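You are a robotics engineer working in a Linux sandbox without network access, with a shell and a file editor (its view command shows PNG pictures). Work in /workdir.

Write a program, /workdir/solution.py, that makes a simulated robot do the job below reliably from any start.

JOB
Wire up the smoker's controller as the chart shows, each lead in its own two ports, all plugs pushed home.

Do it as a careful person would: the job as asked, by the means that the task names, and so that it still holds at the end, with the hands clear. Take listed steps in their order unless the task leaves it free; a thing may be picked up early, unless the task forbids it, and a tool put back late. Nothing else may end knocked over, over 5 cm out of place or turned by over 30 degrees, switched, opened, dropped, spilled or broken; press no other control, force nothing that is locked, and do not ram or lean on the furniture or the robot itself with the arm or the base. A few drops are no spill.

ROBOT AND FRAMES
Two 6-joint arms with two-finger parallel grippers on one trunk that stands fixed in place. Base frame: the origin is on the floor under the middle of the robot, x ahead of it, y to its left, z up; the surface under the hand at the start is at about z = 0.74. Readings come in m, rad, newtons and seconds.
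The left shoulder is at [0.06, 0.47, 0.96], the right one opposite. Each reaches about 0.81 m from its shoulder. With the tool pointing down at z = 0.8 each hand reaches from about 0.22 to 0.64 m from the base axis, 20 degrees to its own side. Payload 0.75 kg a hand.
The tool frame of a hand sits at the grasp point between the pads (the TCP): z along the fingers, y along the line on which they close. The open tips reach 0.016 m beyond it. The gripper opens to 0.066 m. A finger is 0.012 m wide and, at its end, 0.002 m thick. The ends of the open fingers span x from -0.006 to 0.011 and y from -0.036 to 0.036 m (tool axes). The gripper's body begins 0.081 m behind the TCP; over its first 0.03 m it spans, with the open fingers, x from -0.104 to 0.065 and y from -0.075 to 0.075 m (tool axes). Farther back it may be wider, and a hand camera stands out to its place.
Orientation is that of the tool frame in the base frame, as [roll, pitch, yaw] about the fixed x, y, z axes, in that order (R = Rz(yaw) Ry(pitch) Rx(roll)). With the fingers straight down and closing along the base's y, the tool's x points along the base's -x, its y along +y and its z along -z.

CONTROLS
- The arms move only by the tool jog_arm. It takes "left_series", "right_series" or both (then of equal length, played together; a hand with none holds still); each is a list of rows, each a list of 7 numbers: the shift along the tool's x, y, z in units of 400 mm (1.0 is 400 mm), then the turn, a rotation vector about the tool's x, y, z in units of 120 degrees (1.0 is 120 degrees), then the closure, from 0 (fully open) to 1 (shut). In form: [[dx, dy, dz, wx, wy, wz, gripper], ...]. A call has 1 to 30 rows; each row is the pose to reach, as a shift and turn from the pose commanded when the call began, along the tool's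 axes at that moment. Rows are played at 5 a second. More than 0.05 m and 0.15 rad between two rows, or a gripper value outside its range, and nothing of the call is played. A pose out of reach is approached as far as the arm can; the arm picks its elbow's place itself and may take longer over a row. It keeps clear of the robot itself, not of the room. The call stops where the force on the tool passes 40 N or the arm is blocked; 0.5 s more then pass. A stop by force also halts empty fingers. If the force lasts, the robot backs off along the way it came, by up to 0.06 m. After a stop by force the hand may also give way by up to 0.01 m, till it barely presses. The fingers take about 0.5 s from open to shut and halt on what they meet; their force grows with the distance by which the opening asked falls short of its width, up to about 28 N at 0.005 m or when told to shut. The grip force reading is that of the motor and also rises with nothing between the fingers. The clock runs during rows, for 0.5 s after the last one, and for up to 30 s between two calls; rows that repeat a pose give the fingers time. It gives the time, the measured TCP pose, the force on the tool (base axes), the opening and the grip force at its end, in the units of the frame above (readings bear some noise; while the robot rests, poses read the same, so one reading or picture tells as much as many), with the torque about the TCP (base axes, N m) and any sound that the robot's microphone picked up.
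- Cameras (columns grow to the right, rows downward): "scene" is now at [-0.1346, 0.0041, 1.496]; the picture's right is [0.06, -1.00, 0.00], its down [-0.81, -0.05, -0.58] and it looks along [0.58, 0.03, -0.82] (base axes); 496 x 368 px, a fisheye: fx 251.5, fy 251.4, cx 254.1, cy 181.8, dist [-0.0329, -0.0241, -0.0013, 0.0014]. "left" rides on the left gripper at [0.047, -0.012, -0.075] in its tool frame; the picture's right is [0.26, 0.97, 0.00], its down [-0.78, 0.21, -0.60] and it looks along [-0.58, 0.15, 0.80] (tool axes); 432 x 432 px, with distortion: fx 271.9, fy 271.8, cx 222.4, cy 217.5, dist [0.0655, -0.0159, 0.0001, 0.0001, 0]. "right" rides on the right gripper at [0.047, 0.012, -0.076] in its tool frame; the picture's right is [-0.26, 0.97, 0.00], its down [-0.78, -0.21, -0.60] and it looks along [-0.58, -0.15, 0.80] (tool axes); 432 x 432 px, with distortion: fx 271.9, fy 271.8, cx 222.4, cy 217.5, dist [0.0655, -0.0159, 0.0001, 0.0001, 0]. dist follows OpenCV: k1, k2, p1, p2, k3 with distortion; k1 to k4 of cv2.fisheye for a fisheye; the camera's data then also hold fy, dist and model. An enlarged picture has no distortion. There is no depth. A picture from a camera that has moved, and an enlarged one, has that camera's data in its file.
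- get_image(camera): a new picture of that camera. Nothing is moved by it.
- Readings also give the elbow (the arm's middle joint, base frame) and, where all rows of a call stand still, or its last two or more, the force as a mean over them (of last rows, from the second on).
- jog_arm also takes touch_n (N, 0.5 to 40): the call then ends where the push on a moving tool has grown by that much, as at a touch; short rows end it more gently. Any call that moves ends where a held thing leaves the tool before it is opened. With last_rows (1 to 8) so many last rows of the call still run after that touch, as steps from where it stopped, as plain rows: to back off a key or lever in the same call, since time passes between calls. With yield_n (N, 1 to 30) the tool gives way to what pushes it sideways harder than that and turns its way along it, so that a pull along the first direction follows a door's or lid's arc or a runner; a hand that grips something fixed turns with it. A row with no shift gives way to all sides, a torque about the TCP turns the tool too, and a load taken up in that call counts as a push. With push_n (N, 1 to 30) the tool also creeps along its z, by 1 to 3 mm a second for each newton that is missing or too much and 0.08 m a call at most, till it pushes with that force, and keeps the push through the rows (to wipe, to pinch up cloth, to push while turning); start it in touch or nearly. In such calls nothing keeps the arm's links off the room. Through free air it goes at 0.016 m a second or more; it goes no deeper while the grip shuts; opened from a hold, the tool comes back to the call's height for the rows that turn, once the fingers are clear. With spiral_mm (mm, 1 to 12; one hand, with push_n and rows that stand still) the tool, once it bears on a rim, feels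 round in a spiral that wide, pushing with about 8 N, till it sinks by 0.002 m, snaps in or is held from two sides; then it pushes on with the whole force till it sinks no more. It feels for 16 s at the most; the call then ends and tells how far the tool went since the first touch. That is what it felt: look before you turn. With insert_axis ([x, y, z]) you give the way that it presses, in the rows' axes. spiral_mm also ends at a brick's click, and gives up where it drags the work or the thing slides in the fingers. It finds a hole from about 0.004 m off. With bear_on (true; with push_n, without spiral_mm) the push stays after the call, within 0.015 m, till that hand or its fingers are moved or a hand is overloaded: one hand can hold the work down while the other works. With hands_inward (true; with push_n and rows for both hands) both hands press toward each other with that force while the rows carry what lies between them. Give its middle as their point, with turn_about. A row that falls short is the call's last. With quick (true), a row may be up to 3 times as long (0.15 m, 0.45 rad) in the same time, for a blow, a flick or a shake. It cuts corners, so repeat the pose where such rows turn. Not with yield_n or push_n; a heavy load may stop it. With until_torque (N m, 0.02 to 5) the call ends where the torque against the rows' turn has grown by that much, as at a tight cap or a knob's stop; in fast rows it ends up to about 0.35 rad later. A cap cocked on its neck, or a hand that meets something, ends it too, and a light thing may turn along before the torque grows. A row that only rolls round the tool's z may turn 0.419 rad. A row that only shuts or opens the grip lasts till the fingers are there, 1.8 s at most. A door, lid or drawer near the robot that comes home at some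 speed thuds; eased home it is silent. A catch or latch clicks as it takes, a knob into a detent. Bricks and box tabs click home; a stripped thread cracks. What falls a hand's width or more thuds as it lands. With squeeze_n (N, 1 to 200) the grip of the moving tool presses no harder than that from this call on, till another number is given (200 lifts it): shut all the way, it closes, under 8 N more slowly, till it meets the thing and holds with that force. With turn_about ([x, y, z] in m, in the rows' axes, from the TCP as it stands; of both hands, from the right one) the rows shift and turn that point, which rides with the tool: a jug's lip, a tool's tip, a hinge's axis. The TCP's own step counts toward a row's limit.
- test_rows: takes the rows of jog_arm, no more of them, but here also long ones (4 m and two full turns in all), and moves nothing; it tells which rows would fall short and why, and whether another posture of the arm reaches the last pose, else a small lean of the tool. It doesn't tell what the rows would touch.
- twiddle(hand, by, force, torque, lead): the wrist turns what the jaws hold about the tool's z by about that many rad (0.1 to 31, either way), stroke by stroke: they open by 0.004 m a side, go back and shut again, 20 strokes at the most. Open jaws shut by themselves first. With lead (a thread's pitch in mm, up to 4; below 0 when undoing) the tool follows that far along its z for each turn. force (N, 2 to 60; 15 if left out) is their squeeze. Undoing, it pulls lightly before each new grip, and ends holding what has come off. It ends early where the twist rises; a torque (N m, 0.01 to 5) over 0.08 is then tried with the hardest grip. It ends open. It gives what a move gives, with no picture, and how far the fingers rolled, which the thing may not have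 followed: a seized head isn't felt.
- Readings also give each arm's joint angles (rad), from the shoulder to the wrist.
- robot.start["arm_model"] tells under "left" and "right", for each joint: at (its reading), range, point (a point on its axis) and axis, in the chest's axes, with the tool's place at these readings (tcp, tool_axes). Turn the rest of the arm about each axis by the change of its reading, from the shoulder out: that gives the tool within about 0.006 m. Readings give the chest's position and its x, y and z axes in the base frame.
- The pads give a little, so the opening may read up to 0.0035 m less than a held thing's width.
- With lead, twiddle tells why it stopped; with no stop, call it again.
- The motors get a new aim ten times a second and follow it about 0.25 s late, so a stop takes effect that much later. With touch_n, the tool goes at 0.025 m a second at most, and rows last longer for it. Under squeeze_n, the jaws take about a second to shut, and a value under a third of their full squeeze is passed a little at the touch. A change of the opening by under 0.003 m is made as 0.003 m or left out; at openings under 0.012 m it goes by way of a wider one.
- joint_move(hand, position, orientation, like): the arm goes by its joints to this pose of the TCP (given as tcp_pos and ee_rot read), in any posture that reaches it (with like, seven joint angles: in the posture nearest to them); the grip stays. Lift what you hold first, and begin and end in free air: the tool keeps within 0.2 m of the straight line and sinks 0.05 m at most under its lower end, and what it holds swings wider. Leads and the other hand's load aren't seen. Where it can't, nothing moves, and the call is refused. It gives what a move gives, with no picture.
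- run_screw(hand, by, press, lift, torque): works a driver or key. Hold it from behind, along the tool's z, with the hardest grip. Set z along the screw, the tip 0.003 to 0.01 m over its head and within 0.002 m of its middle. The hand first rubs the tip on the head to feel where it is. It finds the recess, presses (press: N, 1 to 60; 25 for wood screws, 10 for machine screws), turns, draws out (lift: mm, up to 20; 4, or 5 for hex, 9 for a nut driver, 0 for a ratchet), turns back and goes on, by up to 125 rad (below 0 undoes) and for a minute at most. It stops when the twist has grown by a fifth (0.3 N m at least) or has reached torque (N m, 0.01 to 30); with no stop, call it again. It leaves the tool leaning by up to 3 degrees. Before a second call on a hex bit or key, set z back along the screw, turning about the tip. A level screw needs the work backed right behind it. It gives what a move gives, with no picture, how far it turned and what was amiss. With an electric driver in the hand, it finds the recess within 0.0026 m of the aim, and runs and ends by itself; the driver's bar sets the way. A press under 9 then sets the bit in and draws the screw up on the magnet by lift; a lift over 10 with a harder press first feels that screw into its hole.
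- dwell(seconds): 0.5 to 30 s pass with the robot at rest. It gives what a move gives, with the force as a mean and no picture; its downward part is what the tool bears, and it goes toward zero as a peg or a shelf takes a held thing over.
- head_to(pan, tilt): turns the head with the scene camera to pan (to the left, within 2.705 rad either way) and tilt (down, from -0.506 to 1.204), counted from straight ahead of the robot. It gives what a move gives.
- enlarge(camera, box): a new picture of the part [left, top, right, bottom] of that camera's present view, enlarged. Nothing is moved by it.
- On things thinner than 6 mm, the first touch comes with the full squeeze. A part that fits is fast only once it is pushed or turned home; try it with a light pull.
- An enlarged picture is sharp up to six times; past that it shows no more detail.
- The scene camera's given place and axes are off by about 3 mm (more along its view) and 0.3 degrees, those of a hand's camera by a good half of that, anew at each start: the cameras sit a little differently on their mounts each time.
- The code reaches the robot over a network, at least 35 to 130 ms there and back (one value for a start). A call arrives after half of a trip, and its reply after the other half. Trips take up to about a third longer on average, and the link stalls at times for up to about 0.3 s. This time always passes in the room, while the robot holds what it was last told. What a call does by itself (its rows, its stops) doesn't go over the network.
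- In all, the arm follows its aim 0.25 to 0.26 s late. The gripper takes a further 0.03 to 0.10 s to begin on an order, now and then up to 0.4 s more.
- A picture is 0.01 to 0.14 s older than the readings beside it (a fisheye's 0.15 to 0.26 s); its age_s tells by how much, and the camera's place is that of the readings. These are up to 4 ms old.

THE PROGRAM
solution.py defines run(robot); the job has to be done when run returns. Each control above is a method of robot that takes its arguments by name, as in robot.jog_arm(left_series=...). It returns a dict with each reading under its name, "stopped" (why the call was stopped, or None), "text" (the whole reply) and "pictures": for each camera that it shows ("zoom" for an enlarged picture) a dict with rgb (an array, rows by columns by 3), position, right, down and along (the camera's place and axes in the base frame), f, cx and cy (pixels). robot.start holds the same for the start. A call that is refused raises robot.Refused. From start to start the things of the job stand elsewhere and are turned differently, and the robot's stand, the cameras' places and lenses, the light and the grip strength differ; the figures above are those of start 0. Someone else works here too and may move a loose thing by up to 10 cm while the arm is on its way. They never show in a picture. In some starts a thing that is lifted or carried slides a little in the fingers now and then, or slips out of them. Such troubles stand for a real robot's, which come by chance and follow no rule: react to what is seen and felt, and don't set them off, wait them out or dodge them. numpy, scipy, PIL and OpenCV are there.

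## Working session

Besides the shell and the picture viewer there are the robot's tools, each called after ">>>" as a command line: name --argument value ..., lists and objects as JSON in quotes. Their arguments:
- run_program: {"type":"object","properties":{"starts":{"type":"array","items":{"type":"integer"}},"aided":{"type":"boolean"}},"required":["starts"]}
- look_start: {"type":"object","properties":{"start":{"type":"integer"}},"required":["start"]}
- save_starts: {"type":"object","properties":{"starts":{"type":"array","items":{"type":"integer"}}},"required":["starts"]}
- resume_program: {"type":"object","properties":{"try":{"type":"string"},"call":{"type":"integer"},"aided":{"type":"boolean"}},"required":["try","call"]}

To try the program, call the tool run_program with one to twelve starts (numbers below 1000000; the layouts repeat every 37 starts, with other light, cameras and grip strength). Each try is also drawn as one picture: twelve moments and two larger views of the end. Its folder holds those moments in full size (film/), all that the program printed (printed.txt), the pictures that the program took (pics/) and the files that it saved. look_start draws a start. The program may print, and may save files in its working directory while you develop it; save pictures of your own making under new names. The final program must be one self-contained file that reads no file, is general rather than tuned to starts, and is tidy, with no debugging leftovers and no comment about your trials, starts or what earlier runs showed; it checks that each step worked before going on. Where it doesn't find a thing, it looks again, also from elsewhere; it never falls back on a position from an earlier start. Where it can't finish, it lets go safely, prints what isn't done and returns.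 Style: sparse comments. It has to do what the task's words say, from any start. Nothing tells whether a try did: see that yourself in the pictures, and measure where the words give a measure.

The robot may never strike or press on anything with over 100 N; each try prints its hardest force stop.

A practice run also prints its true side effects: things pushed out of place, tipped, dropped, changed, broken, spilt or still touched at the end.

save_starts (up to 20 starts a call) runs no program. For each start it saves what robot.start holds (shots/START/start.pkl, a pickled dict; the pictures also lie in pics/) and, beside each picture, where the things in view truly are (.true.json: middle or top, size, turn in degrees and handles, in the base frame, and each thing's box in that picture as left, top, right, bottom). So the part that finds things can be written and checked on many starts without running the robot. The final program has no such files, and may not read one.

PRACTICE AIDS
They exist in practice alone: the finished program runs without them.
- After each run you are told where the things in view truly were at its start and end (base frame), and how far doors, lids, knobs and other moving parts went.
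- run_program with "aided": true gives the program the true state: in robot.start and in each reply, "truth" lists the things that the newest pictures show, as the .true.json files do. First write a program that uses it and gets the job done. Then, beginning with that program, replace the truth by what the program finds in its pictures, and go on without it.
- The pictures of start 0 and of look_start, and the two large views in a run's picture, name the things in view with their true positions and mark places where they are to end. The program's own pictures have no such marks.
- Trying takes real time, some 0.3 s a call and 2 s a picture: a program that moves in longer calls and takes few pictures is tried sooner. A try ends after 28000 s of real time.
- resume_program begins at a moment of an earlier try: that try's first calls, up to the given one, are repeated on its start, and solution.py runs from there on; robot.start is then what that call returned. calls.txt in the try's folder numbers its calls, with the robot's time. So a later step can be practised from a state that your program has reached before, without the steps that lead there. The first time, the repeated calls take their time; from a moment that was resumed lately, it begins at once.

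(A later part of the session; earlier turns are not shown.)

```bash
cd /workdir && cut -c1-200 runs/047_start203/printed.txt | awk '/^MOVE 904/,/^MOVE 1093/' | head -120
```

```text
MOVE 904 left yellow [0.4741 0.429 ] port None [-20. 15.  0.  0.] 1 
 sight 2 0.8438 [0.4705 0.4276 0.7488] [0.1256 0.9914 0.0369]
 sight 3 0.8562 [0.4708 0.4272 0.7477] [ 0.1319 0.9912 -0.0108]
 sight 3 0.85 [0.4708 0.4275 0.7475] [0.1232 0.9924 0.0066]
 down [-20. 15.  0.] 0.0372 [-0.9154 -0.1934 0.811 ] [-14.3  1.5  9.1]
 in hand 1 0.6188 [ 4.5 -0. 10.5] [ 1.2 -19.2] 0.0135
 set down 1.3013 [0.3795 0.05  0.7475] [0.0211 0.9998 0.0001]
survey
 brink 0.9 [0.1317]
MARK 927 t 1340
inspect 1:0.63/0.6 0:0.74/1.3 2:0.57/-0.1 6:0.63/-0.2 7:0.84/0.1 9:0.86/-1.1 10:0.83/-0.5 11:0.84/-0.4 5:0.68/1.0 4:0.73/-0.2
survey
options
survey
options
survey
options
survey yel0:0.382/0.045/102/0.67
options yel:1.5
MOVE 941 right yellow [0.3821 0.045 ] port 3 [ 40.  0. -30. 30.] 1 
 sight 3 0.875 [0.3797 0.0511 0.7553] [-0.0311 0.9072 -0.4195]
 sight 3 0.8875 [0.3798 0.0515 0.7533] [-0.0293 0.925 -0.3789]
 sight 3 0.8812 [0.3792 0.0517 0.7525] [-0.0336 0.9348 -0.3536]
 down [40. 0. 0.] 0.034 [-0.3751 -0.8975 -0.7804] [3.4 2.9 3.2]
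 in hand 1 0.65 [ 4.2 -0.3 12.5] [-1. 36.5] 0.0138
 lay None 30 0 0.17 19 11
 in hand 1 0.7625 [ 4.4 -0.3 11.5] [-0.1 37.2] 0.0138
 ring 0.9694 [-0.3714 0.2746 0.2804]
 ring 0.9551 [-0.3665 0.5204 0.408 ]
 in hand 1 0.8187 [ 4.6 -0.2 11.1] [-0.1 35.3] 0.0138
 dab [0. 0.] [-0.1 0.3 -2.2]
  push 7 [ 0.3 -0.4 5.1] [ -4. -10.3  9.8] 
  push 11 [ 0.2779 -0.3127 -0.5815] [ 0.6 1. 16.7] snap
 stands 0.8875 [ 0.1687 -0.1385 -0.3532]
 seated True [ 0.1687 -0.1385 -0.3532] [-0.0049 0.0033 -1.  ]
MARK 972 t 1410
inspect 1:0.64/0.6 0:0.74/1.3 2:0.57/-0.1 6:0.61/-0.2 7:0.84/0.2 9:0.86/-1.1 10:0.83/-0.4 11:0.84/-0.5 3:0.74/0.3 5:0.69/0.9 4:0.64/-0.5
survey
options yel:-7.7
MOVE 978 right yellow [ 0.5074 -0.1017] port 3 [ 40.  0. -30. 30.] 1 UNPLUG
 stands 0.8875 [-0.5025 0.4155 1.2244]
 stands 0.8938 [0.0307 0.1473 0.8403]
 stands 0.8875 [-0.1479 0.6283 0.1511]
 pull 8 [-0.1858 0.4696 0.5136] [ -5.7 -4.5 -15.3] 0.0135 
 pull 11 [0.311 0.3818 1.4198] [ -2.8  2.7 -17.2] 0.0135 
 pull 14 [0.5105 0.464 1.9258] [ 1.3  6.6 -22.5] 0.0138 
 pull 17 [0.6 0.7 2.8] [ -6.3 -4.1 -25.1] 0.0138 
 pull 20 [1. 0.7 3.4] [ -0.6  3.8 -28.2] 0.0138 
 pull 24 [ 7.3 2.2 16. ] [-1.8 -1.4 2.3] 0.0135 pop
 in hand 1 0.6875 [ 3.6 -0.2 10.1] [-0.8 24. ] 0.0135
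 lay None 45 0 0.17 18 14
 in hand 1 0.6375 [ 3.5 -0.3 10.4] [-0.8 24.5] 0.0135
 ring 0.9646 [-0.4862 0.5871 0.2949]
 ring 0.9402 [-0.8091 0.6975 0.3715]
 in hand 1 0.75 [ 3.5 -0.3 10.3] [-0.7 24.2] 0.0135
 dab [0. 0.] [ 0.8 -0.4 -2.2]
  push 7 [-0.3 -0.8 5.2] [6.6 7.8 8.8] 
  push 11 [-0.3335 -0.8936 -1.0684] [ 0.7 -0.2 15.1] snap
 stands 0.8625 [ 0.3646 -0.5059 -0.6057]
 seated True [ 0.3646 -0.5059 -0.6057] [ 0.0089 0.0068 -0.9999]
MARK 1014 t 1472
inspect 1:0.62/0.6 0:0.74/1.3 2:0.56/-0.1 6:0.63/-0.2 7:0.84/0.1 9:0.86/-1.2 10:0.83/-0.5 11:0.85/-0.5 3:0.74/0.0 5:0.66/1.1 4:0.69/-0.1
survey
options yel:-7.7
MOVE 1020 right yellow [ 0.5074 -0.1017] port 3 [ 40.  0. -30. 30.] 1 UNPLUG
 stands 0.875 [-0.7545 0.5661 1.0547]
 stands 0.8812 [-0.3627 0.3427 1.0735]
 stands 0.8875 [-0.4238 0.591  1.2076]
 pull 8 [0.0109 0.2848 0.4992] [ -6.  -5.6 -15.9] 0.0135 
 pull 11 [0.3067 0.2837 1.0133] [ -4.2 -1.7 -18.5] 0.0135 
 pull 14 [0.5043 0.4873 1.9168] [ -5.4 -3.8 -21.5] 0.0135 
 pull 17 [0.1 0.6 2.9] [ -4.7 -1.8 -24.2] 0.0135 
 pull 20 [3.4 1.5 7.1] [ 2.6  6.9 -24.9] 0.0138 
 pull 24 [ 5.3 1.9 11.1] [ 1.1 -0.2 0.7] 0.0138 pop
 in hand 7 0.7438 [ 5.6 -0.1 10.9] [-0.9 29.6] 0.0138
 lay None 30 0 0.17 16 11
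 in hand 1 0.7812 [ 5.6 -0.2 11.1] [-0.7 29.6] 0.0138
 ring 0.9671 [-0.5419 0.5944 0.3311]
 ring 0.9556 [-0.9845 1.0489 -0.3044]
 in hand 1 0.75 [ 5.4 -0.3 11.5] [-0.9 30.6] 0.0138
 dab [0. 0.] [-0.1139 1.2084 -0.5396]
  push 7 [-0.  1.1 13.4] [ 2.4 4. 14.9] 
 dab [ 0. -0.5] [ 0.9948 -0.6063 -1.6953]
  push 7 [ 1.2 -1.  5.8] [ 6.  5.5 11.1] 
  push 11 [ 1.4 -0.9 3.9] [-3.9 -5.5 21.4] 
  push 15 [ 0.8997 -0.7484 -1.0788] [-5.6 -9. 25.1] snap
 stands 0.8875 [ 1.1892 -0.6047 -0.3289]
 seated True [ 1.1892 -0.6047 -0.3289] [-0.0007 0.0069 -1.  ]
MARK 1062 t 1540
inspect 1:0.64/0.6 0:0.75/1.3 2:0.57/-0.1 6:0.62/-0.2 7:0.84/0.1 9:0.86/-1.1 10:0.83/-0.5 11:0.85/-0.6 3:0.72/0.2 5:0.64/1.1 4:0.74/0.3
survey
options yel:-7.7
MOVE 1068 right yellow [ 0.5074 -0.1017] port 3 [ 40.  0. -30. 30.] 1 UNPLUG
 stands 0.8875 [-0.0667 0.2311 0.8378]
 stands 0.8812 [0.3289 0.1011 0.385 ]
 stands 0.875 [0.335 0.1453 0.518 ]
 pull 8 [0.105 0.4062 0.4981] [ 0.1  6.8 -18.4] 0.0138 
 pull 11 [0.3166 0.6898 1.0129] [ -2.2 -0.3 -20. ] 0.0138 
 pull 14 [0.8 1.1 2.2] [ -1.7  2. -21.2] 0.0138 
 pull 17 [1.1 1.1 2.8] [ -2.  3.5 -26. ] 0.0138 
 pull 20 [1.3 1.5 3.7] [ -1.1  2.9 -29.2] 0.0138 
 pull 24 [4.7 2.3 8.5] [-1.7 -3.9 1.2] 0.0138 
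Trying again: the yellow plug does not come out in the fingers.
MARK 1087 t 1579
inspect 1:0.63/0.6 0:0.74/1.3 2:0.58/-0.1 6:0.62/-0.2 7:0.84/0.2 9:0.86/-1.2 10:0.83/-0.5 11:0.85/-0.6 3:0.62/9.7 5:0.66/1.1 4:0.69/-0.7
survey
MOVE 1093 left yellow [ 0.5074 -0.1017] port 3 [ 40. -40. -40. 20.] 1 UNPLUG
```

View /workdir/runs/047_start203/film.png

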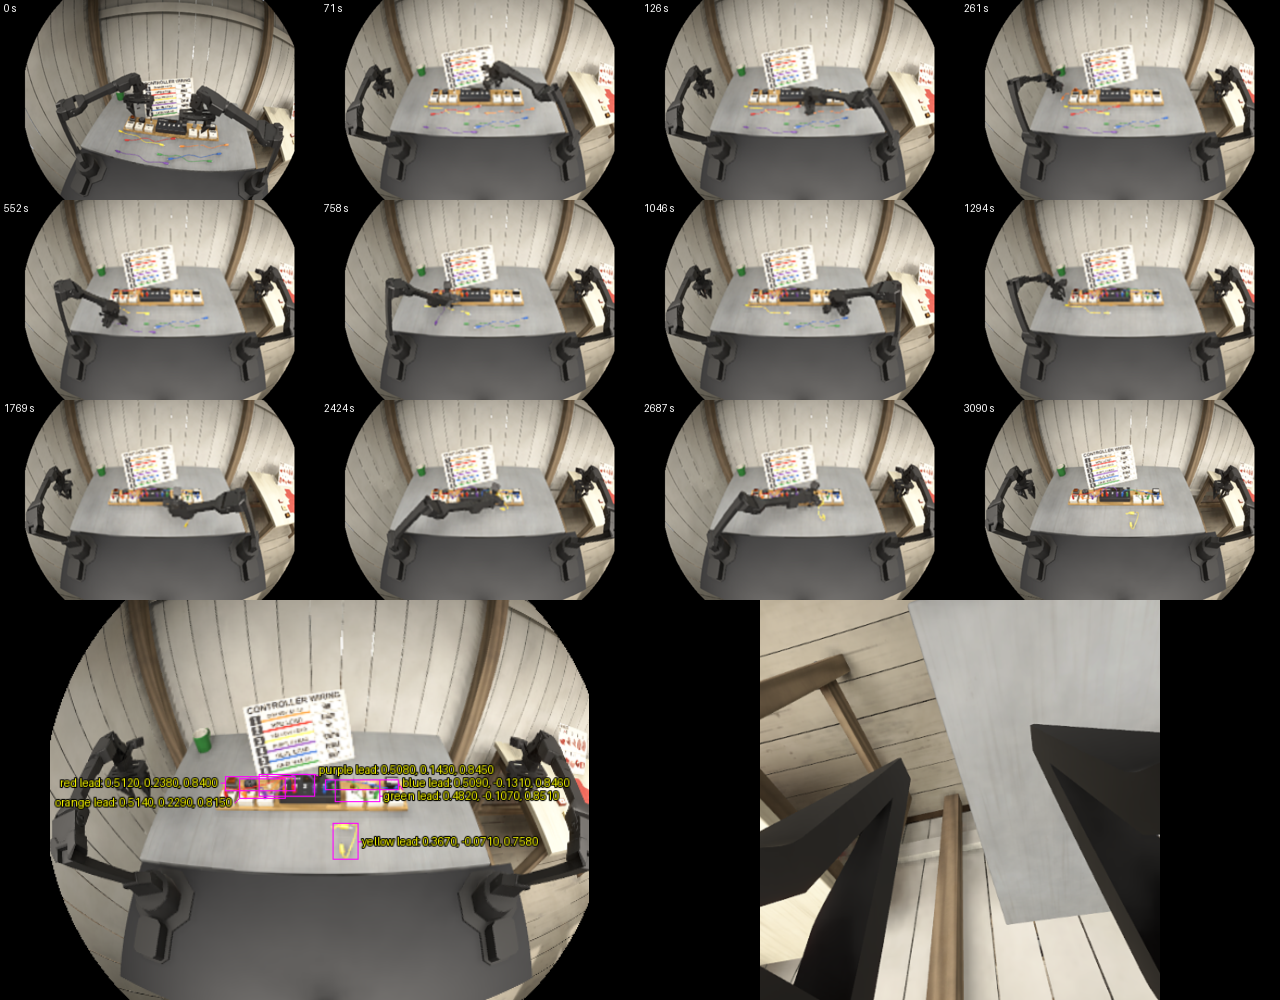

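```bash
cd /workdir && sed -n 1,40p dev/pick.py; python3 dev/pick.py 3 500 047_203:926,927,928,929,930,931,941,942,943,972,973,974,975,976,977 2>&1 | tail -3
```

```text
"""pick.py cols size run:idx,idx run:idx ... (idx may be 'bN' = last hand picture before call N)"""
import sys,pickle,glob,cv2,numpy as np
sys.path.insert(0,'/workdir/dev'); from mont import mont
ims,lab=[],[]
for a in sys.argv[3:]:
    run,sel=a.split(':'); r,s=run.split('_'); L=pickle.load(open(f'/workdir/runs/{r}_start{s}/log.pkl','rb'))
    for t in sel.split(','):
        if t[0]=='b': idx=[max(i for i in range(1,min(int(t[1:]),len(L))) if L[i][2]['pictures'] and L[i][1]['camera']!='scene')]
        elif t[0]=='s': idx=[i for i in range(1,min(int(t[1:-1])+1,len(L))) if L[i][2]['pictures'] and L[i][1]['camera']=='scene'][-3:]; idx=[idx['lmr'.index(t[-1])]]
        elif '-' in t: x,y=map(int,t.split('-')); idx=[i for i in range(x,min(y+1,len(L))) if L[i][2]['pictures'] and L[i][1]['camera']!='scene']
        else: idx=[int(t)]
        for i in idx: ims.append((255*(cv2.imdecode(list(L[i][2]['pictures'].values())[0]['rgb'],1)[...,::-1]/255.)**0.8).astype(np.uint8)); lab.append(f'{s}:{i}')
mont(ims,int(sys.argv[1]),int(sys.argv[2]),labels=lab); print(len(ims))
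    for i in idx: ims.append((255*(cv2.imdecode(list(L[i][2]['pictures'].values())[0]['rgb'],1)[...,::-1]/255.)**0.8).astype(np.uint8)); lab.append(f'{s}:{i}')
                                                ~~~~~~~~~~~~~~~~~~~~~~~~~~~~~~~~~~^^^
IndexError: list index out of range
```

```bash
cd /workdir && sed -n 920,980p runs/047_start203/calls.txt | cut -c1-150
```

```text
920 1328.0 s jog_arm
921 1329.7 s jog_arm
922 1329.8 s enlarge
923 1330.0 s enlarge
924 1330.1 s enlarge
925 1333.1 s jog_arm
926 1335.4 s jog_arm
927 1339.9 s jog_arm
928 1340.0 s enlarge
929 1340.7 s enlarge
930 1341.6 s enlarge
931 1342.1 s enlarge
932 1342.2 s enlarge
933 1342.4 s enlarge
934 1345.3 s jog_arm
935 1347.1 s jog_arm
936 1347.2 s get_image
937 1350.6 s jog_arm
938 1350.7 s get_image
939 1354.0 s jog_arm
940 1354.2 s get_image
941 1360.2 s jog_arm
942 1365.5 s jog_arm
943 1366.9 s jog_arm
944 1367.1 s enlarge
945 1369.0 s jog_arm
946 1369.1 s enlarge
947 1370.7 s jog_arm
948 1370.8 s enlarge
949 1372.1 s jog_arm
950 1373.0 s jog_arm
951 1375.0 s jog_arm
952 1375.9 s jog_arm
953 1377.5 s jog_arm
954 1379.2 s jog_arm
955 1379.3 s enlarge
956 1384.7 s jog_arm
957 1390.0 s jog_arm
958 1390.1 s enlarge
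959 1390.5 s enlarge
960 1392.0 s jog_arm
961 1392.8 s jog_arm
962 1392.9 s enlarge
963 1393.1 s enlarge
964 1394.1 s jog_arm
965 1395.8 s jog_arm
966 1397.4 s jog_arm
967 1398.8 s jog_arm
968 1400.1 s jog_arm
969 1401.5 s jog_arm
970 1401.7 s enlarge
971 1404.3 s jog_arm
972 1409.7 s jog_arm
973 1409.8 s enlarge
974 1410.5 s enlarge
975 1411.5 s enlarge
976 1412.3 s enlarge
977 1412.5 s enlarge
978 1412.6 s enlarge
979 1421.1 s jog_arm
980 1422.5 s jog_arm
```

```bash
cd /workdir && python3 dev/pick.py 3 520 047_203:923,932,940,944,958,977,1019,1067,1092 2>&1 | tail -3
```

```text
9
```

View /workdir/pics/m.png

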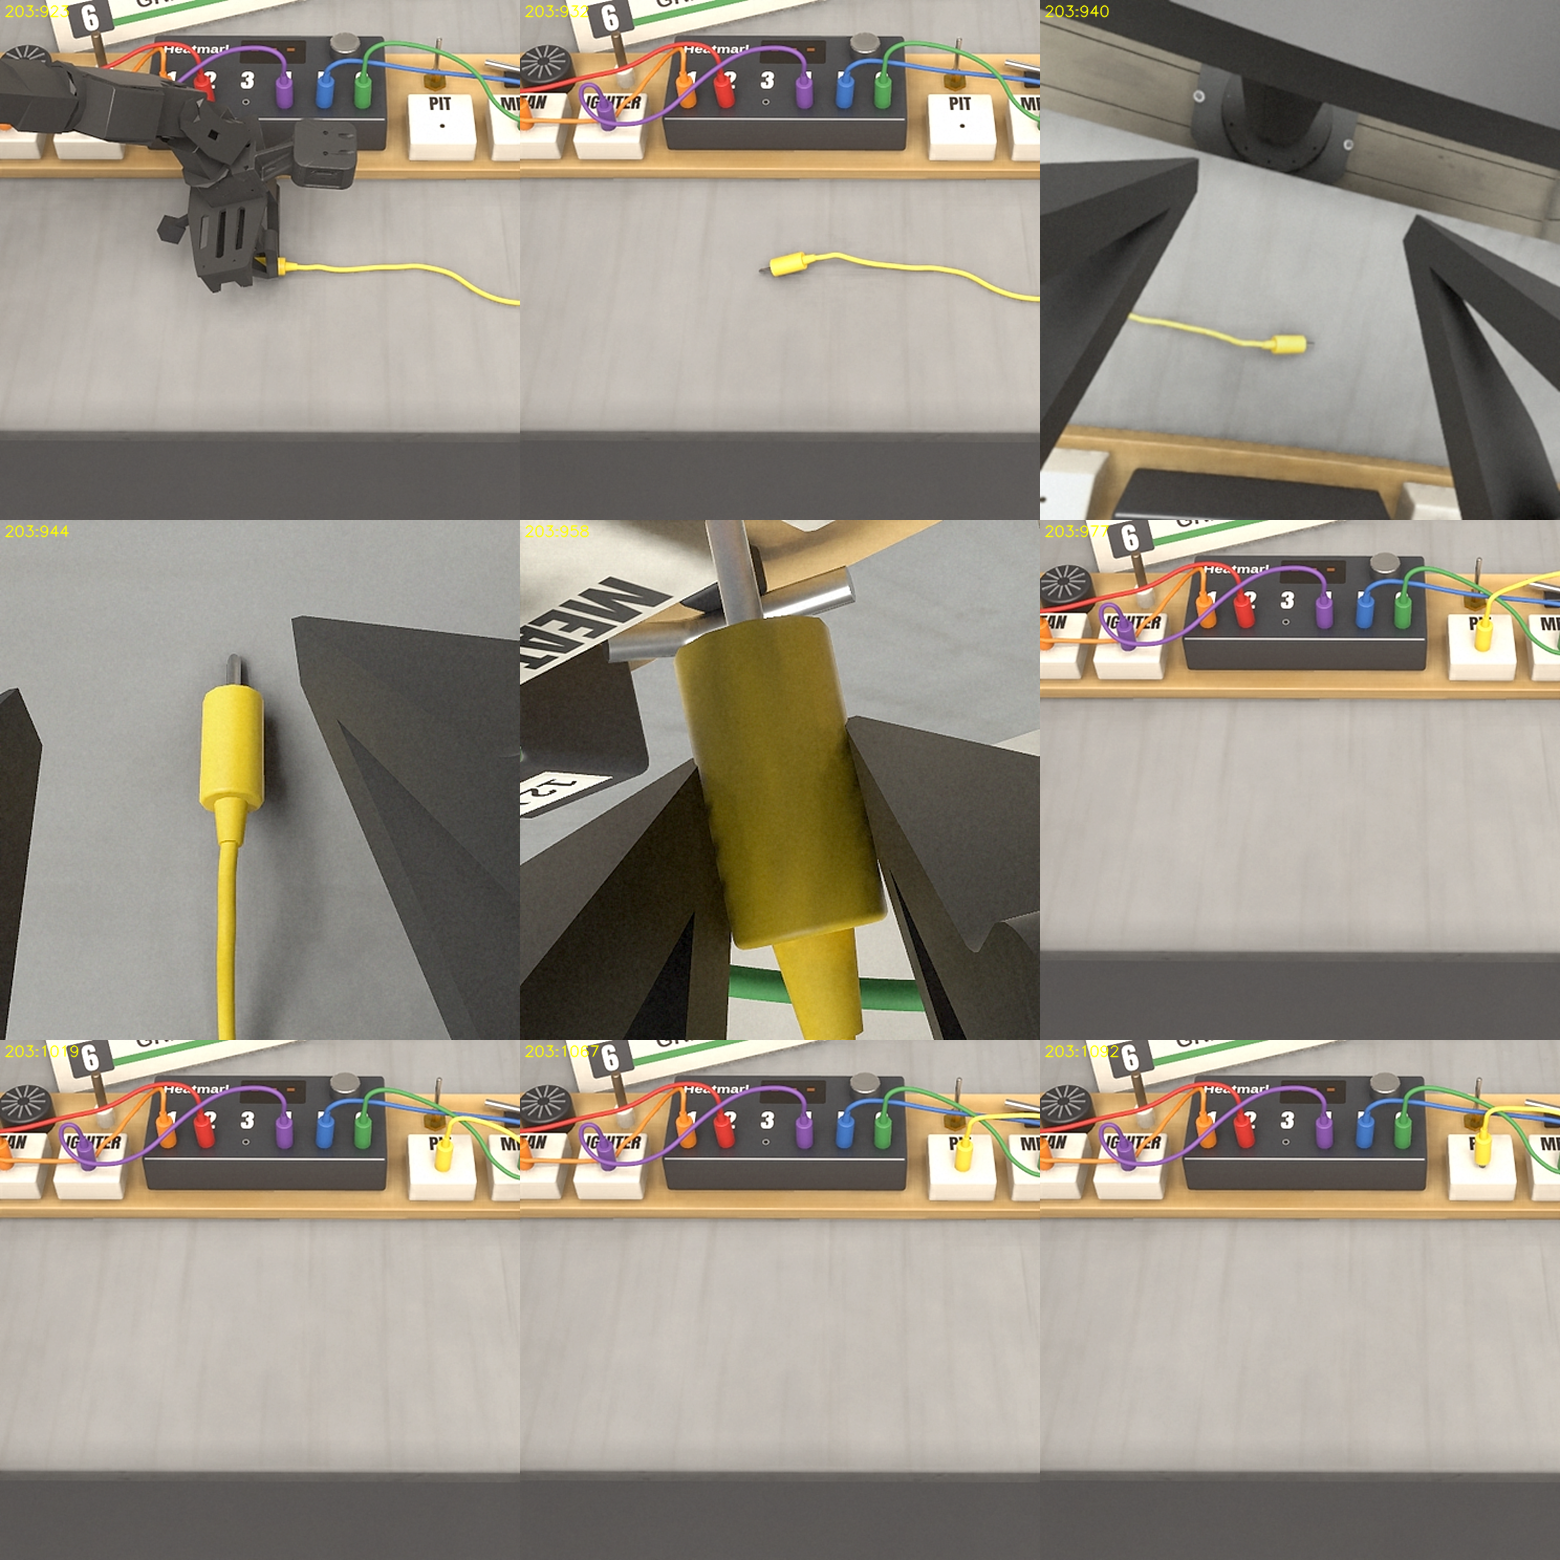

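```bash
cd /workdir && python3 dev/pick.py 3 520 047_203:933,978,1020,1068,s1134r,s1180r,s1245r,s1298r,s1333r,s339l,s421l,s506l 2>&1 | tail -3
```

```text
12
```

View /workdir/pics/m.png

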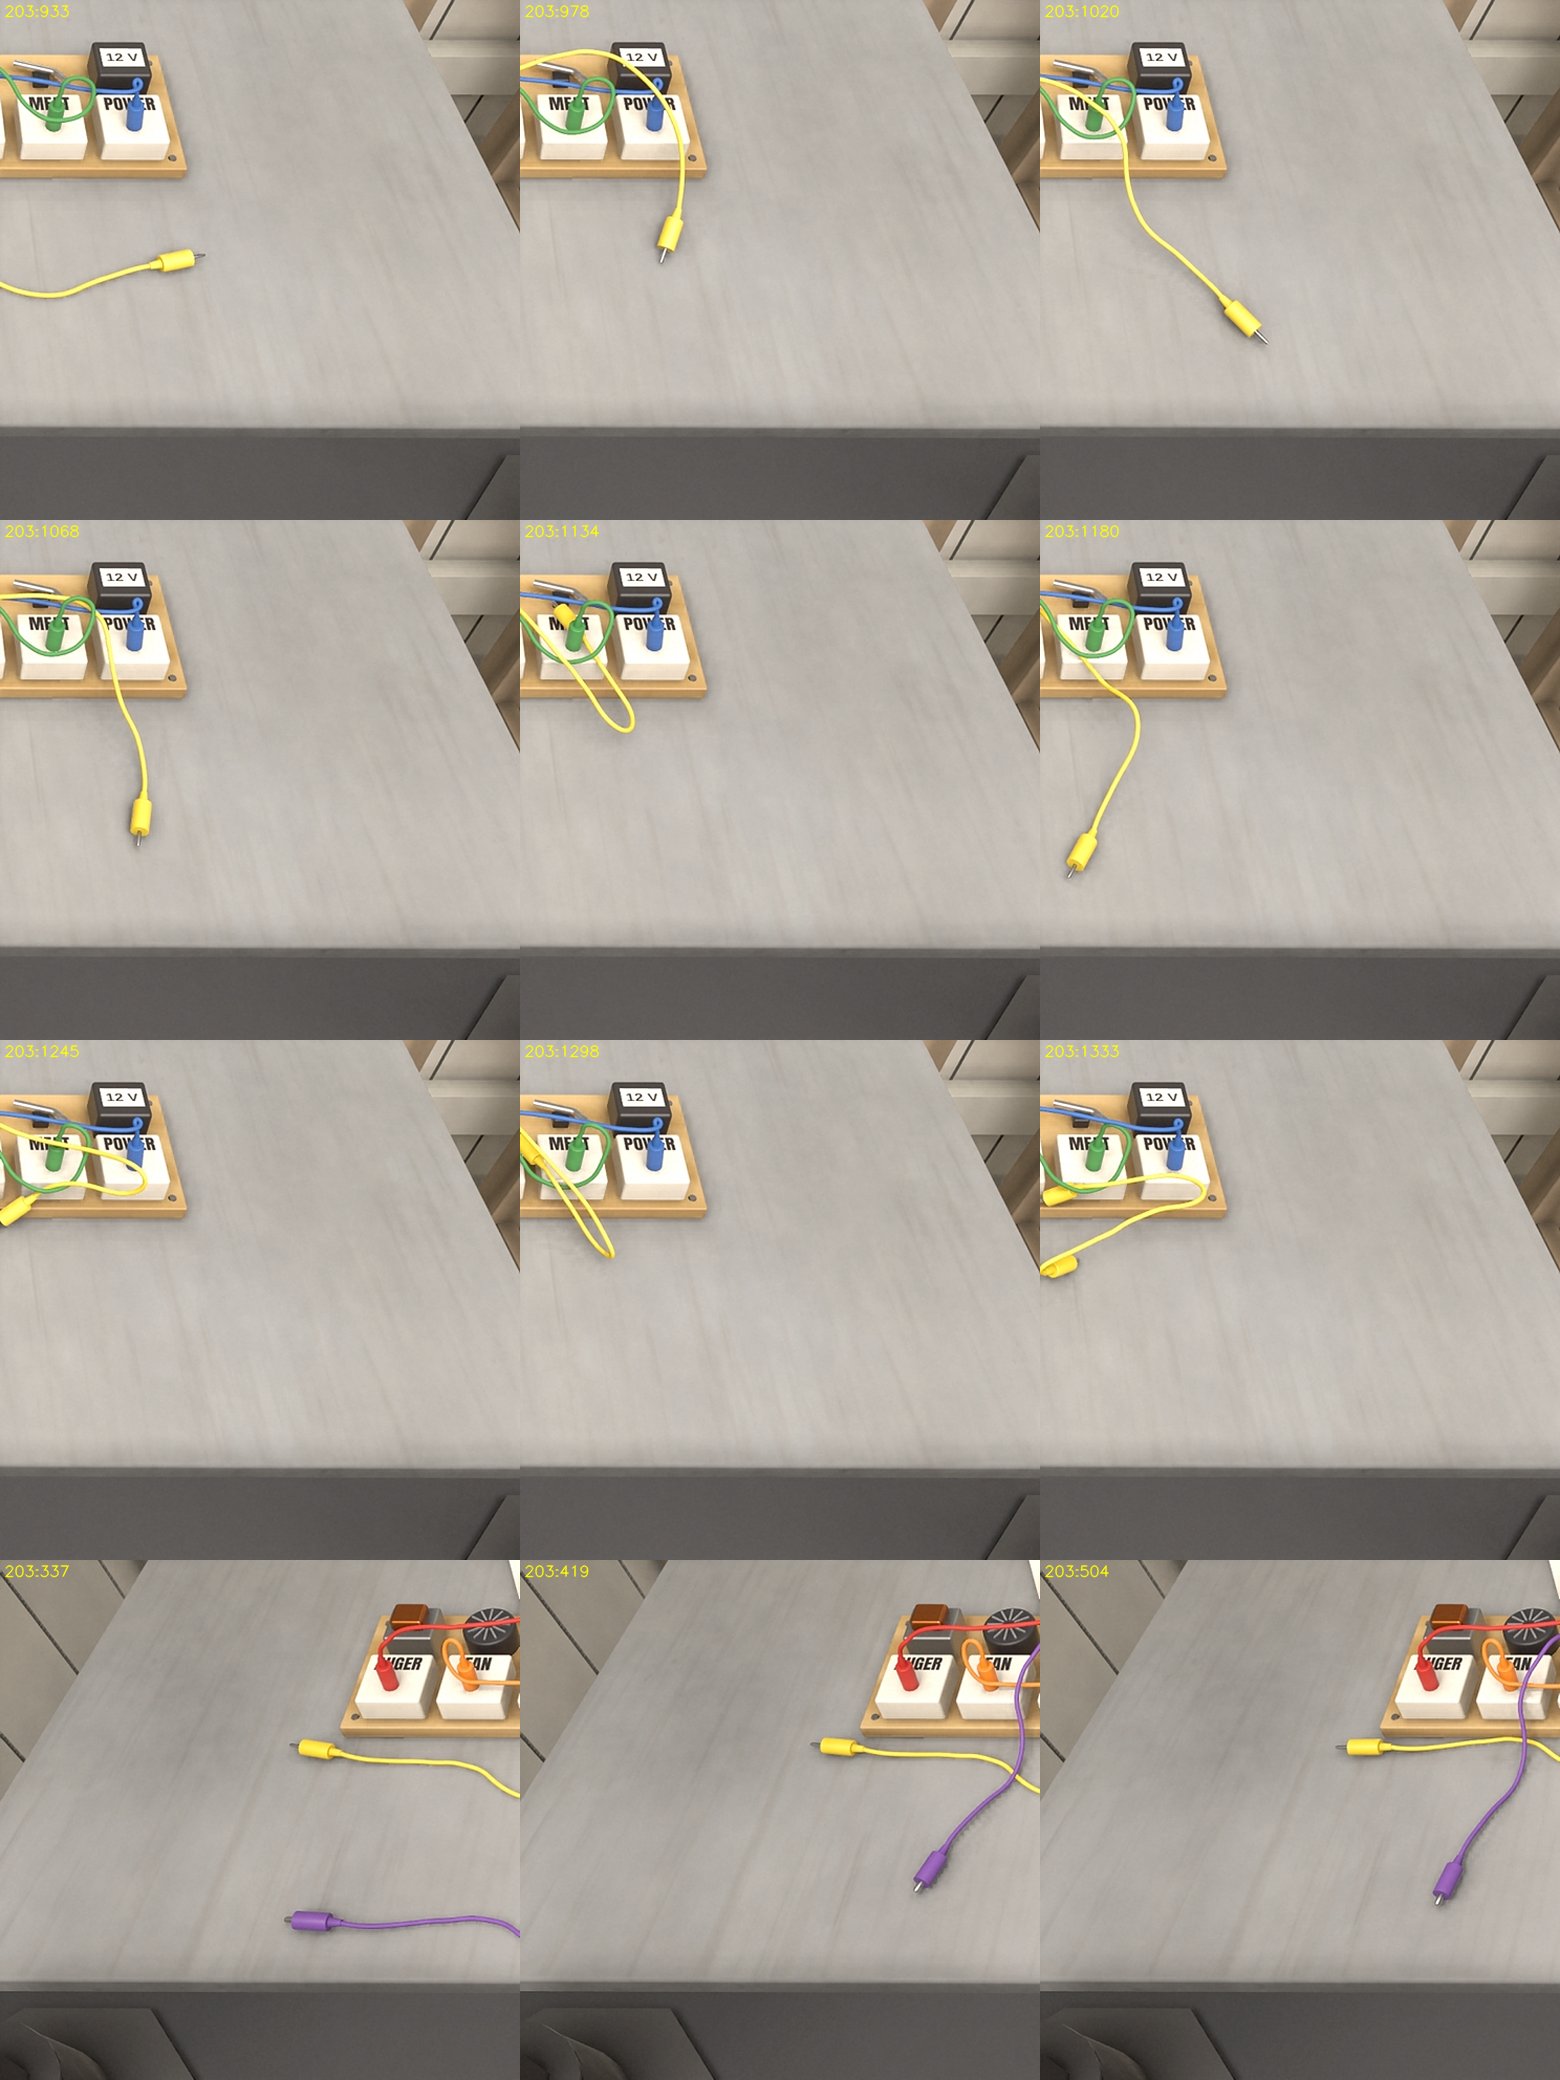

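```bash
cd /workdir && cat src/08_plan.py | sed -n 95,389p
```

```text
    R = frame(-UP, heading(azimuth), np.zeros(3)) @ inv(frame(held.axis, UP, np.zeros(3)))
    return placed(R, held.face, face)


def dangling(held, azimuth, swing, toward, lean, at):
    """The tool pose that holds a plug aloft, leaning from upright so that its lead hangs to one side."""
    turn = pose(rotm(np.cross(UP, toward) * lean) @ rz(swing), np.zeros(3))
    return placed(turn @ upright(held, azimuth, np.zeros(3)), held.centre, at)


class Room:
    def __init__(self, board):
        self.board, self.seated = board, {}

    def clearance(self, hand, T, width):
        """The gaps of the hand's body and of its fingers to the fixed things and seated plugs."""
        gaps = []
        for pts in (apply(T, PALM[hand]), apply(T, finger_points(width))):
            local = self.board.local(pts)
            plugs = [gap_to_rod(local, PORTS[i], PORTS[i] + UP * (BODY - 0.003)) - RADIUS for i in self.seated]
            gaps.append(min(gap(local, FIXED), gap(pts, CART), *plugs))
        return min(gaps[0], apply(T, PALM[hand])[:, 2].min() - TABLE), gaps[1]

    def margins(self, arm, q, width):
        T = arm.tool(q)
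        return np.array([min(self.clearance(arm.hand, T, width)), T[2, 3] - TABLE - 0.016])

    def passable(self, arm, path, width, least):
        ends = np.minimum(self.margins(arm, path[0], width), self.margins(arm, path[-1], width))
        least = np.minimum(least, ends - 0.2 * np.abs(ends) - 0.0003)
        return all((self.margins(arm, q, width) >= least).all() for q in stations(path)[1:])

    def exposure(self, arm, path):
        """How far the hand goes within or close by the space where plugged leads arch."""
        poses = [arm.tool(q) for q in stations(path)]
        hand = np.vstack([PALM[arm.hand], finger_points(arm.width)])[::3]
        near = [sum(min(ramp(gap(self.board.local(apply(T, hand)), block), 0.06, 0), 1) for block in ARCHES) for T in poses]
        return np.convolve(near, [0.5, 0.5], 'valid') @ norm(np.diff([T[:3, 3] for T in poses], axis=0), axis=1)

    def travel(self, arm, goal, least=0.02):
        """Move by the joints, folding the arm on the way as far as keeps it off things and leads."""
        def folded(q, share):
            return q + (FOLDED - q) * (FOLDED != 0) * share

        def cost(path):
            return np.abs(np.diff(path, axis=0)).max(1).sum() + (30 * self.exposure(arm, path) if self.seated else 0)

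        paths = [[arm.q, folded(arm.q, a), folded(goal, b), goal] for a, b in product((0, 0.3, 0.6, 1), repeat=2)]
        for path in sorted(paths, key=cost):
            if self.passable(arm, path, arm.width, least):
                return arm.follow([q for before, q in zip(path, path[1:]) if (q != before).any()])
        raise Trouble(f'the {arm.hand} arm finds no free way')


# Choosing what to do next

TILTS = rad([40, 32, 24])
YAWS = rad([0, 15, -15, 30, -30, 45, -45])
ROLLS = rad([0, 15, -15, 23, -23])
AZIMUTHS = rad(np.arange(-60, 61, 10))
LAYS = np.pi + rad(np.arange(-70, 71, 10))
SWINGS, LEANS = rad([0, 20, -20, 40, -40]), rad([30, 20, 45])
SPRING = 0.213  # how far from its port a lead lets its free plug lie
ALOFT = TABLE + 0.32  # held this high, a lead's other plug just leaves the table
RELEASE, RAKE = 0.024, 0.07
SPECK = 15  # fewer points than this are not taken for a piece of cable
NEVER = 50.0

Grip = namedtuple('Grip', 'cost arm plug tilt yaw flip opening roll', defaults=[0.0])
Move = namedtuple('Move', 'cost grip port azimuth lay')


def cheapest(options):
    return min((option for option in options if option and option.cost < NEVER), key=lambda option: option.cost, default=None)


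def price(option):
    return option.cost if option else NEVER


def side_leans(tilt):
    return ROLLS if abs(tilt) < rad(22) else ROLLS[:1]


def strain(arm, T):
    q = arm.solve(T, 0.07)
    if q is None or q[2] < 0.6:
        return NEVER
    return ramp(q[2], 1.0, 0.65) + ramp(q[4], 0.42, 0.22) + ramp(np.minimum(q - Q_LOW, Q_HIGH - q).min(), 0.3, 0.1)


def trailing(arm, held, T):
    """The joints that hold a plug aloft, back from a pose on the table, and the share of the full way back they reach."""
    plug = held.moved(T)
    for stretch, lean in product((1, 0.9, 0.8, 0.7, 0.6), rad([0, 30, 60])):
        turn = pose(rotm(np.cross(UP, plug.axis) * lean), np.zeros(3))
        q = arm.solve(placed(turn @ T, held.centre, plug.centre - plug.axis * 0.26 * stretch + UP * 0.345))
        if q is not None and q[2] > 0.6 and np.abs(q - arm.solve(T)).max() < 1.6:
            return q, stretch
    return None, 0


class Planner:
    """Weighs the ways to take a plug and to seat it, for the room as it is now."""

    def __init__(self, job):
        self.job, self.room, self.arms, self.ports = job, job.room, list(job.arms.values()), job.board.ports
        self.known = {}

    def crowding(self, arm, T, width, spare=0.0):
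        body, fingers = self.room.clearance(arm.hand, T, width)
        if body - spare < 0.004 or fingers < 0.0002:
            return NEVER
        return ramp(body - spare, 0.02, 0.008) + ramp(fingers, 0.006, 0.002)

    def clutter(self, plug, yaw, opening, reach):
        """How much the other leads lie in the way of the fingertips."""
        pts = np.vstack([pts for colour, pts in self.job.strands.items() if colour != plug.colour] + [np.ones(3) * 9])
        ahead, aside = ((pts - plug.centre) @ rz(bearing(plug.axis) + yaw))[:, :2].T
        off = np.hypot(np.maximum(np.abs(ahead + 0.003) - 0.009, 0), np.maximum(np.abs(aside) - opening / 2 - 0.003, 0))
        return ramp(off.min(), reach, 0)

    def peril(self, colour, origin, way, reach):
        """The cost of laying a lead out where its free plug, which may kick, could knock another off the table."""
        if ('brink', colour) not in self.known:
            loose = [pts for other, pts in self.job.strands.items() if other != colour and len(self.job.open_ports(other)) == 2]
            pts = np.vstack(loose + [np.ones((SPECK, 3)) * 9])
            self.known['brink', colour] = pts, np.clip((0.115 - self.job.brink(pts)) / 0.04, 0, 1)
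        pts, weight = self.known['brink', colour]
        ahead, aside = ((pts - origin) @ rz(way))[:, :2].T
        astray = np.clip((rad(45) - np.abs(np.arctan2(aside, ahead))) / rad(25), 0, 1)
        return 12 * np.sort(weight * astray * np.clip((reach - np.hypot(ahead, aside)) / 0.05, 0, 1))[-SPECK]

    def grip(self, arm, plug, tilt, flip=1, foreseen=False, spare=0.004, rolls=ROLLS[:1]):
        best = Grip(NEVER, arm, plug, tilt, 0.0, flip, 0.0)
        for roll, yaw in product(rolls, YAWS[:5] if foreseen else YAWS):
            T = grip_pose(plug, tilt, yaw, flip, roll)
            base = (yaw / rad(24)) ** 2 + 6 * abs(roll) + self.job.setbacks(arm, plug, tilt, yaw)
            if base < best.cost:
                base += strain(arm, T) + strain(arm, lifted(T, 0.08))
            if base < best.cost and np.abs(arm.solve(T) - arm.solve(lifted(T, 0.08))).max() > 1:
                continue
            for room, risk in ((0.0095, 0), (0.004, 0.6))[bool(roll):1 if foreseen else 2]:
                opening = 2 * (RADIUS / np.cos(yaw) + 0.005 * abs(np.tan(yaw)) + room)
                if base + risk < best.cost:
                    clutter = 2 * self.clutter(plug, yaw, opening, 0.03) if foreseen else 3 * self.clutter(plug, yaw, opening, 0.007)
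                    cost = base + risk + clutter + self.crowding(arm, T, opening, spare)
                    best = min(best, Grip(cost, arm, plug, tilt, yaw, flip, opening, roll), key=price)
        return best

    def stance(self, arm, held, port, azimuth):
        T = upright(held, azimuth, self.ports[port])
        cost = strain(arm, T) + strain(arm, shifted(T, [-0.03, 0, 0.05])) + 0.5 * azimuth ** 2
        return cost + self.crowding(arm, T, RELEASE) if cost < NEVER else NEVER

    def stances(self, arm, tilt, port):
        key = arm.hand, tilt, port
            costs = np.array([self.stance(arm, gripped(None, tilt), port, azimuth) for azimuth in AZIMUTHS])
            isolated = np.convolve(costs < NEVER, [1, 0, 1], 'same') == 0
            self.known[key] = costs + 3 * isolated + ramp(tilt, rad(40), rad(24)) + self.job.refusals(arm, tilt, port)

    def second(self, plug, port, foreseen=False):
        """The best way to bring the free plug of a lead that has one end in."""
        moves = []
        for arm, tilt in product(self.arms, TILTS):
            costs = self.stances(arm, tilt, port)
            if costs.min() < price(cheapest(moves)):
                grip = self.grip(arm, plug, tilt, 1, foreseen)
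                moves.append(Move(grip.cost + costs.min(), grip, port, AZIMUTHS[costs.argmin()], None))
        return cheapest(moves)

    def laid_out(self, colour, port, lay, reach=SPRING):
        return Plug(colour, (self.ports[port] + heading(lay) * reach) * [1, 1, 0] + UP * LYING, heading(lay))

    def outlook(self, colour, port, other):
        """The cost of the second end, for each direction in which the free plug may be laid."""
        if (colour, port) not in self.known:
            costs = [min(price(self.second(self.laid_out(colour, port, lay), other, True)), 14) for lay in LAYS]
            costs = np.convolve(np.pad(costs, 1, constant_values=14), [0.25, 0.5, 0.25], 'valid')
            self.known[colour, port] = costs + [ramp(abs(lay - np.pi), rad(40), rad(60)) for lay in LAYS]
        return self.known[colour, port]

    def can_lay(self, arm, tilt, port, azimuth, lay):
        key = arm.hand, tilt, port, azimuth, lay
            at = (self.ports[port] + heading(lay) * 0.175) * [1, 1, 0] + UP * ALOFT
            poses = (dangling(gripped(None, tilt), azimuth, swing, heading(lay), lean, at) for swing, lean in product(SWINGS, LEANS))
            self.known[key] = any(arm.solve(T) is not None for T in poses)

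    def first(self, grip):
        """The best port for this grip, and the way to lay the lead's other end."""
        colour, moves = grip.plug.colour, []
        apart = np.abs(wrap(LAYS[None, :] - AZIMUTHS[:, None] - np.pi))
        draped = np.where(apart < rad(25), NEVER, np.clip((rad(60) - apart) / rad(22), 0, None) ** 2)
        for port, other in (self.job.wiring[colour], self.job.wiring[colour][::-1]):
            stances = self.stances(grip.arm, grip.tilt, port)
            if grip.cost + stances.min() < NEVER:
                perils = [self.peril(colour, self.ports[port], lay, 0.34) for lay in LAYS]
                costs = stances[:, None] + draped + self.outlook(colour, port, other) + perils
                for i, j in zip(*np.unravel_index(np.argsort(costs, axis=None), costs.shape)):
                    if costs[i, j] >= NEVER or self.can_lay(grip.arm, grip.tilt, port, AZIMUTHS[i], LAYS[j]):
                        moves.append(Move(grip.cost + costs[i, j], grip, port, AZIMUTHS[i], LAYS[j]))
                        break
        return cheapest(moves)

    def fresh(self, arm, colour):
        """The cost of a lead that lies well for this arm."""
        return price(cheapest(self.first(Grip(0, arm, gripped(colour, tilt), tilt, 0, 1, 0)) for tilt in TILTS))

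    def good_places(self, colour):
        """Ways for a plug of this lead to lie, each with the cost of what is left to do from there."""
        if colour not in self.known:
            places, front, ports = [], self.ports[0, 0], self.job.open_ports(colour)
            if len(ports) == 1:
                port = sum(self.job.wiring[colour]) - ports[0]
                tried = [plug for plug in self.job.shifts if plug.colour == colour]
                for lay, cost in zip(LAYS, self.outlook(colour, port, ports[0])):
                    plug = self.laid_out(colour, port, lay, SPRING + 0.012 + 0.008 * min(len(tried), 2))
                    places.append((cost + sum(plug.axis @ other.axis > 0.96 for other in tried), plug))
            for taker in self.arms if len(ports) == 2 else ():
                cost = self.fresh(taker, colour)
                for x, y, turn in product((0.1, 0.13, 0.16), np.arange(-0.3, 0.31, 0.05), rad([78, 90, 102, -78, -90, -102])):
                    plug = Plug(colour, [front - x, y, LYING], heading(turn))
                    tail = plug.centre - plug.axis * 0.33
                    if cost < NEVER and abs(tail[0] - front + 0.135) < 0.045 and abs(tail[1]) < 0.45:
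                        risk = 3 * self.clutter(plug, 0, 0.034, 0.025) + self.peril(colour, plug.centre, turn + np.pi, 0.38)
                        places.append((cost + strain(taker, grip_pose(plug, TILTS[0])) + risk, plug))
            self.known[colour] = sorted(places, key=lambda place: place[0])
        return self.known[colour]

    def resting_place(self, arm, held, flip):
        """Where this arm should lay the held plug; gives the cost and the tool's pose."""
        best = NEVER, None
        for cost, plug in self.good_places(held.colour):
            T = placed(grip_pose(plug, np.arcsin(flip * held.axis[2]), 0, flip), held.centre, plug.centre)
            if cost < best[0]:
                cost += strain(arm, T) + strain(arm, shifted(T, UP * 0.05))
            if cost < best[0] and len(self.job.open_ports(held.colour)) == 2:
                cost += ramp(trailing(arm, held, T)[1], 0.88, 0.78)
            if cost < best[0]:
                best = min(best, (cost + self.crowding(arm, T, 0.03, 0.004), T), key=lambda place: place[0])
        return best

    def shift(self, plug):
        """The best way to lay a plug anew, with whatever grip it allows."""
        moves = []
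        for arm, tilt, flip in product(self.arms, rad([20, 0, 40, -20, -35]), (1, -1)):
            grip = self.grip(arm, plug, tilt, flip, rolls=side_leans(tilt))
            extra = 3 + ramp(tilt, 0, rad(-35)) + 0.3 * (flip < 0)
            if grip.cost + extra < price(cheapest(moves)):
                cost = self.resting_place(arm, gripped(plug.colour, tilt, flip), flip)[0]
                moves.append(Move(grip.cost + extra + cost, grip, None, None, None))
        return cheapest(moves)

    def next_step(self, plugs, ports):
        """The best move with one of these plugs of a lead, whose open ports are given."""
        if len(ports) == 1:
            moves = [self.second(plug, ports[0]) for plug in plugs]
        else:
            moves = [self.first(self.grip(arm, plug, tilt)) for arm, plug, tilt in product(self.arms, plugs, TILTS)]
        if price(cheapest(moves)) > 3.3:
            moves += [self.shift(plug) for plug in plugs]
        return cheapest(moves)

    def rake(self):
        """The best way to draw a lead that offers no grip into the open, with shut fingers set behind its cable."""
        moves, middle = [], self.ports[0, 0] - 0.14
        for colour, pts in self.job.strands.items():
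            for point in pts[::12] if self.job.open_ports(colour) and len(pts) > 4 * SPECK else ():
                way = heading(0) * np.sign(middle - point[0])
                tip = point - way * 0.012
                if not 0.06 < abs(middle - point[0]) < 0.14 or self.job.brink(tip) < 0.01 or norm(pts - tip, axis=1).min() < 0.008:
                    continue
                base = sum(10 + 3 * (norm(tip - other) < 0.03) for other in self.job.raked) + 3 * norm(point - pts.mean(0))
                for arm, turn in product(self.arms, rad([0, 90, 180, 270])):
                    T = rake_pose(tip, way, turn)
                    cost = base + sum(strain(arm, shifted(T, d)) for d in (0, way * RAKE, -T[:3, 2] * 0.08))
                    if cost < price(cheapest(moves)):
                        cost += self.crowding(arm, T, 0, 0.004) + min(self.crowding(arm, shifted(T, -way * 0.006), 0), 3)
                        moves.append(Move(cost, Grip(cost, arm, Plug(colour, tip, way), 0.0, turn, 1, 0.0), None, None, None))
        return cheapest(moves)

    def retake(self, port, anew):
        """The best way to take a seated plug, to push it in again or to lay its lead anew."""
        colour, moves = self.room.seated.pop(port), []
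        for arm, tilt in product(self.arms, TILTS):
            plug = Plug(colour, self.ports[port] + UP * BODY / 2, -UP)
            costs = self.stances(arm, tilt, port) + [self.job.setbacks(arm, plug, tilt, azimuth) for azimuth in AZIMUTHS]
            grip = Grip(costs.min(), arm, plug, tilt, AZIMUTHS[costs.argmin()], 1, RELEASE)
            moves.append(self.first(grip) if anew else Move(grip.cost, grip, port, grip.yaw, None))
        self.room.seated[port] = colour
        return cheapest(moves)
```

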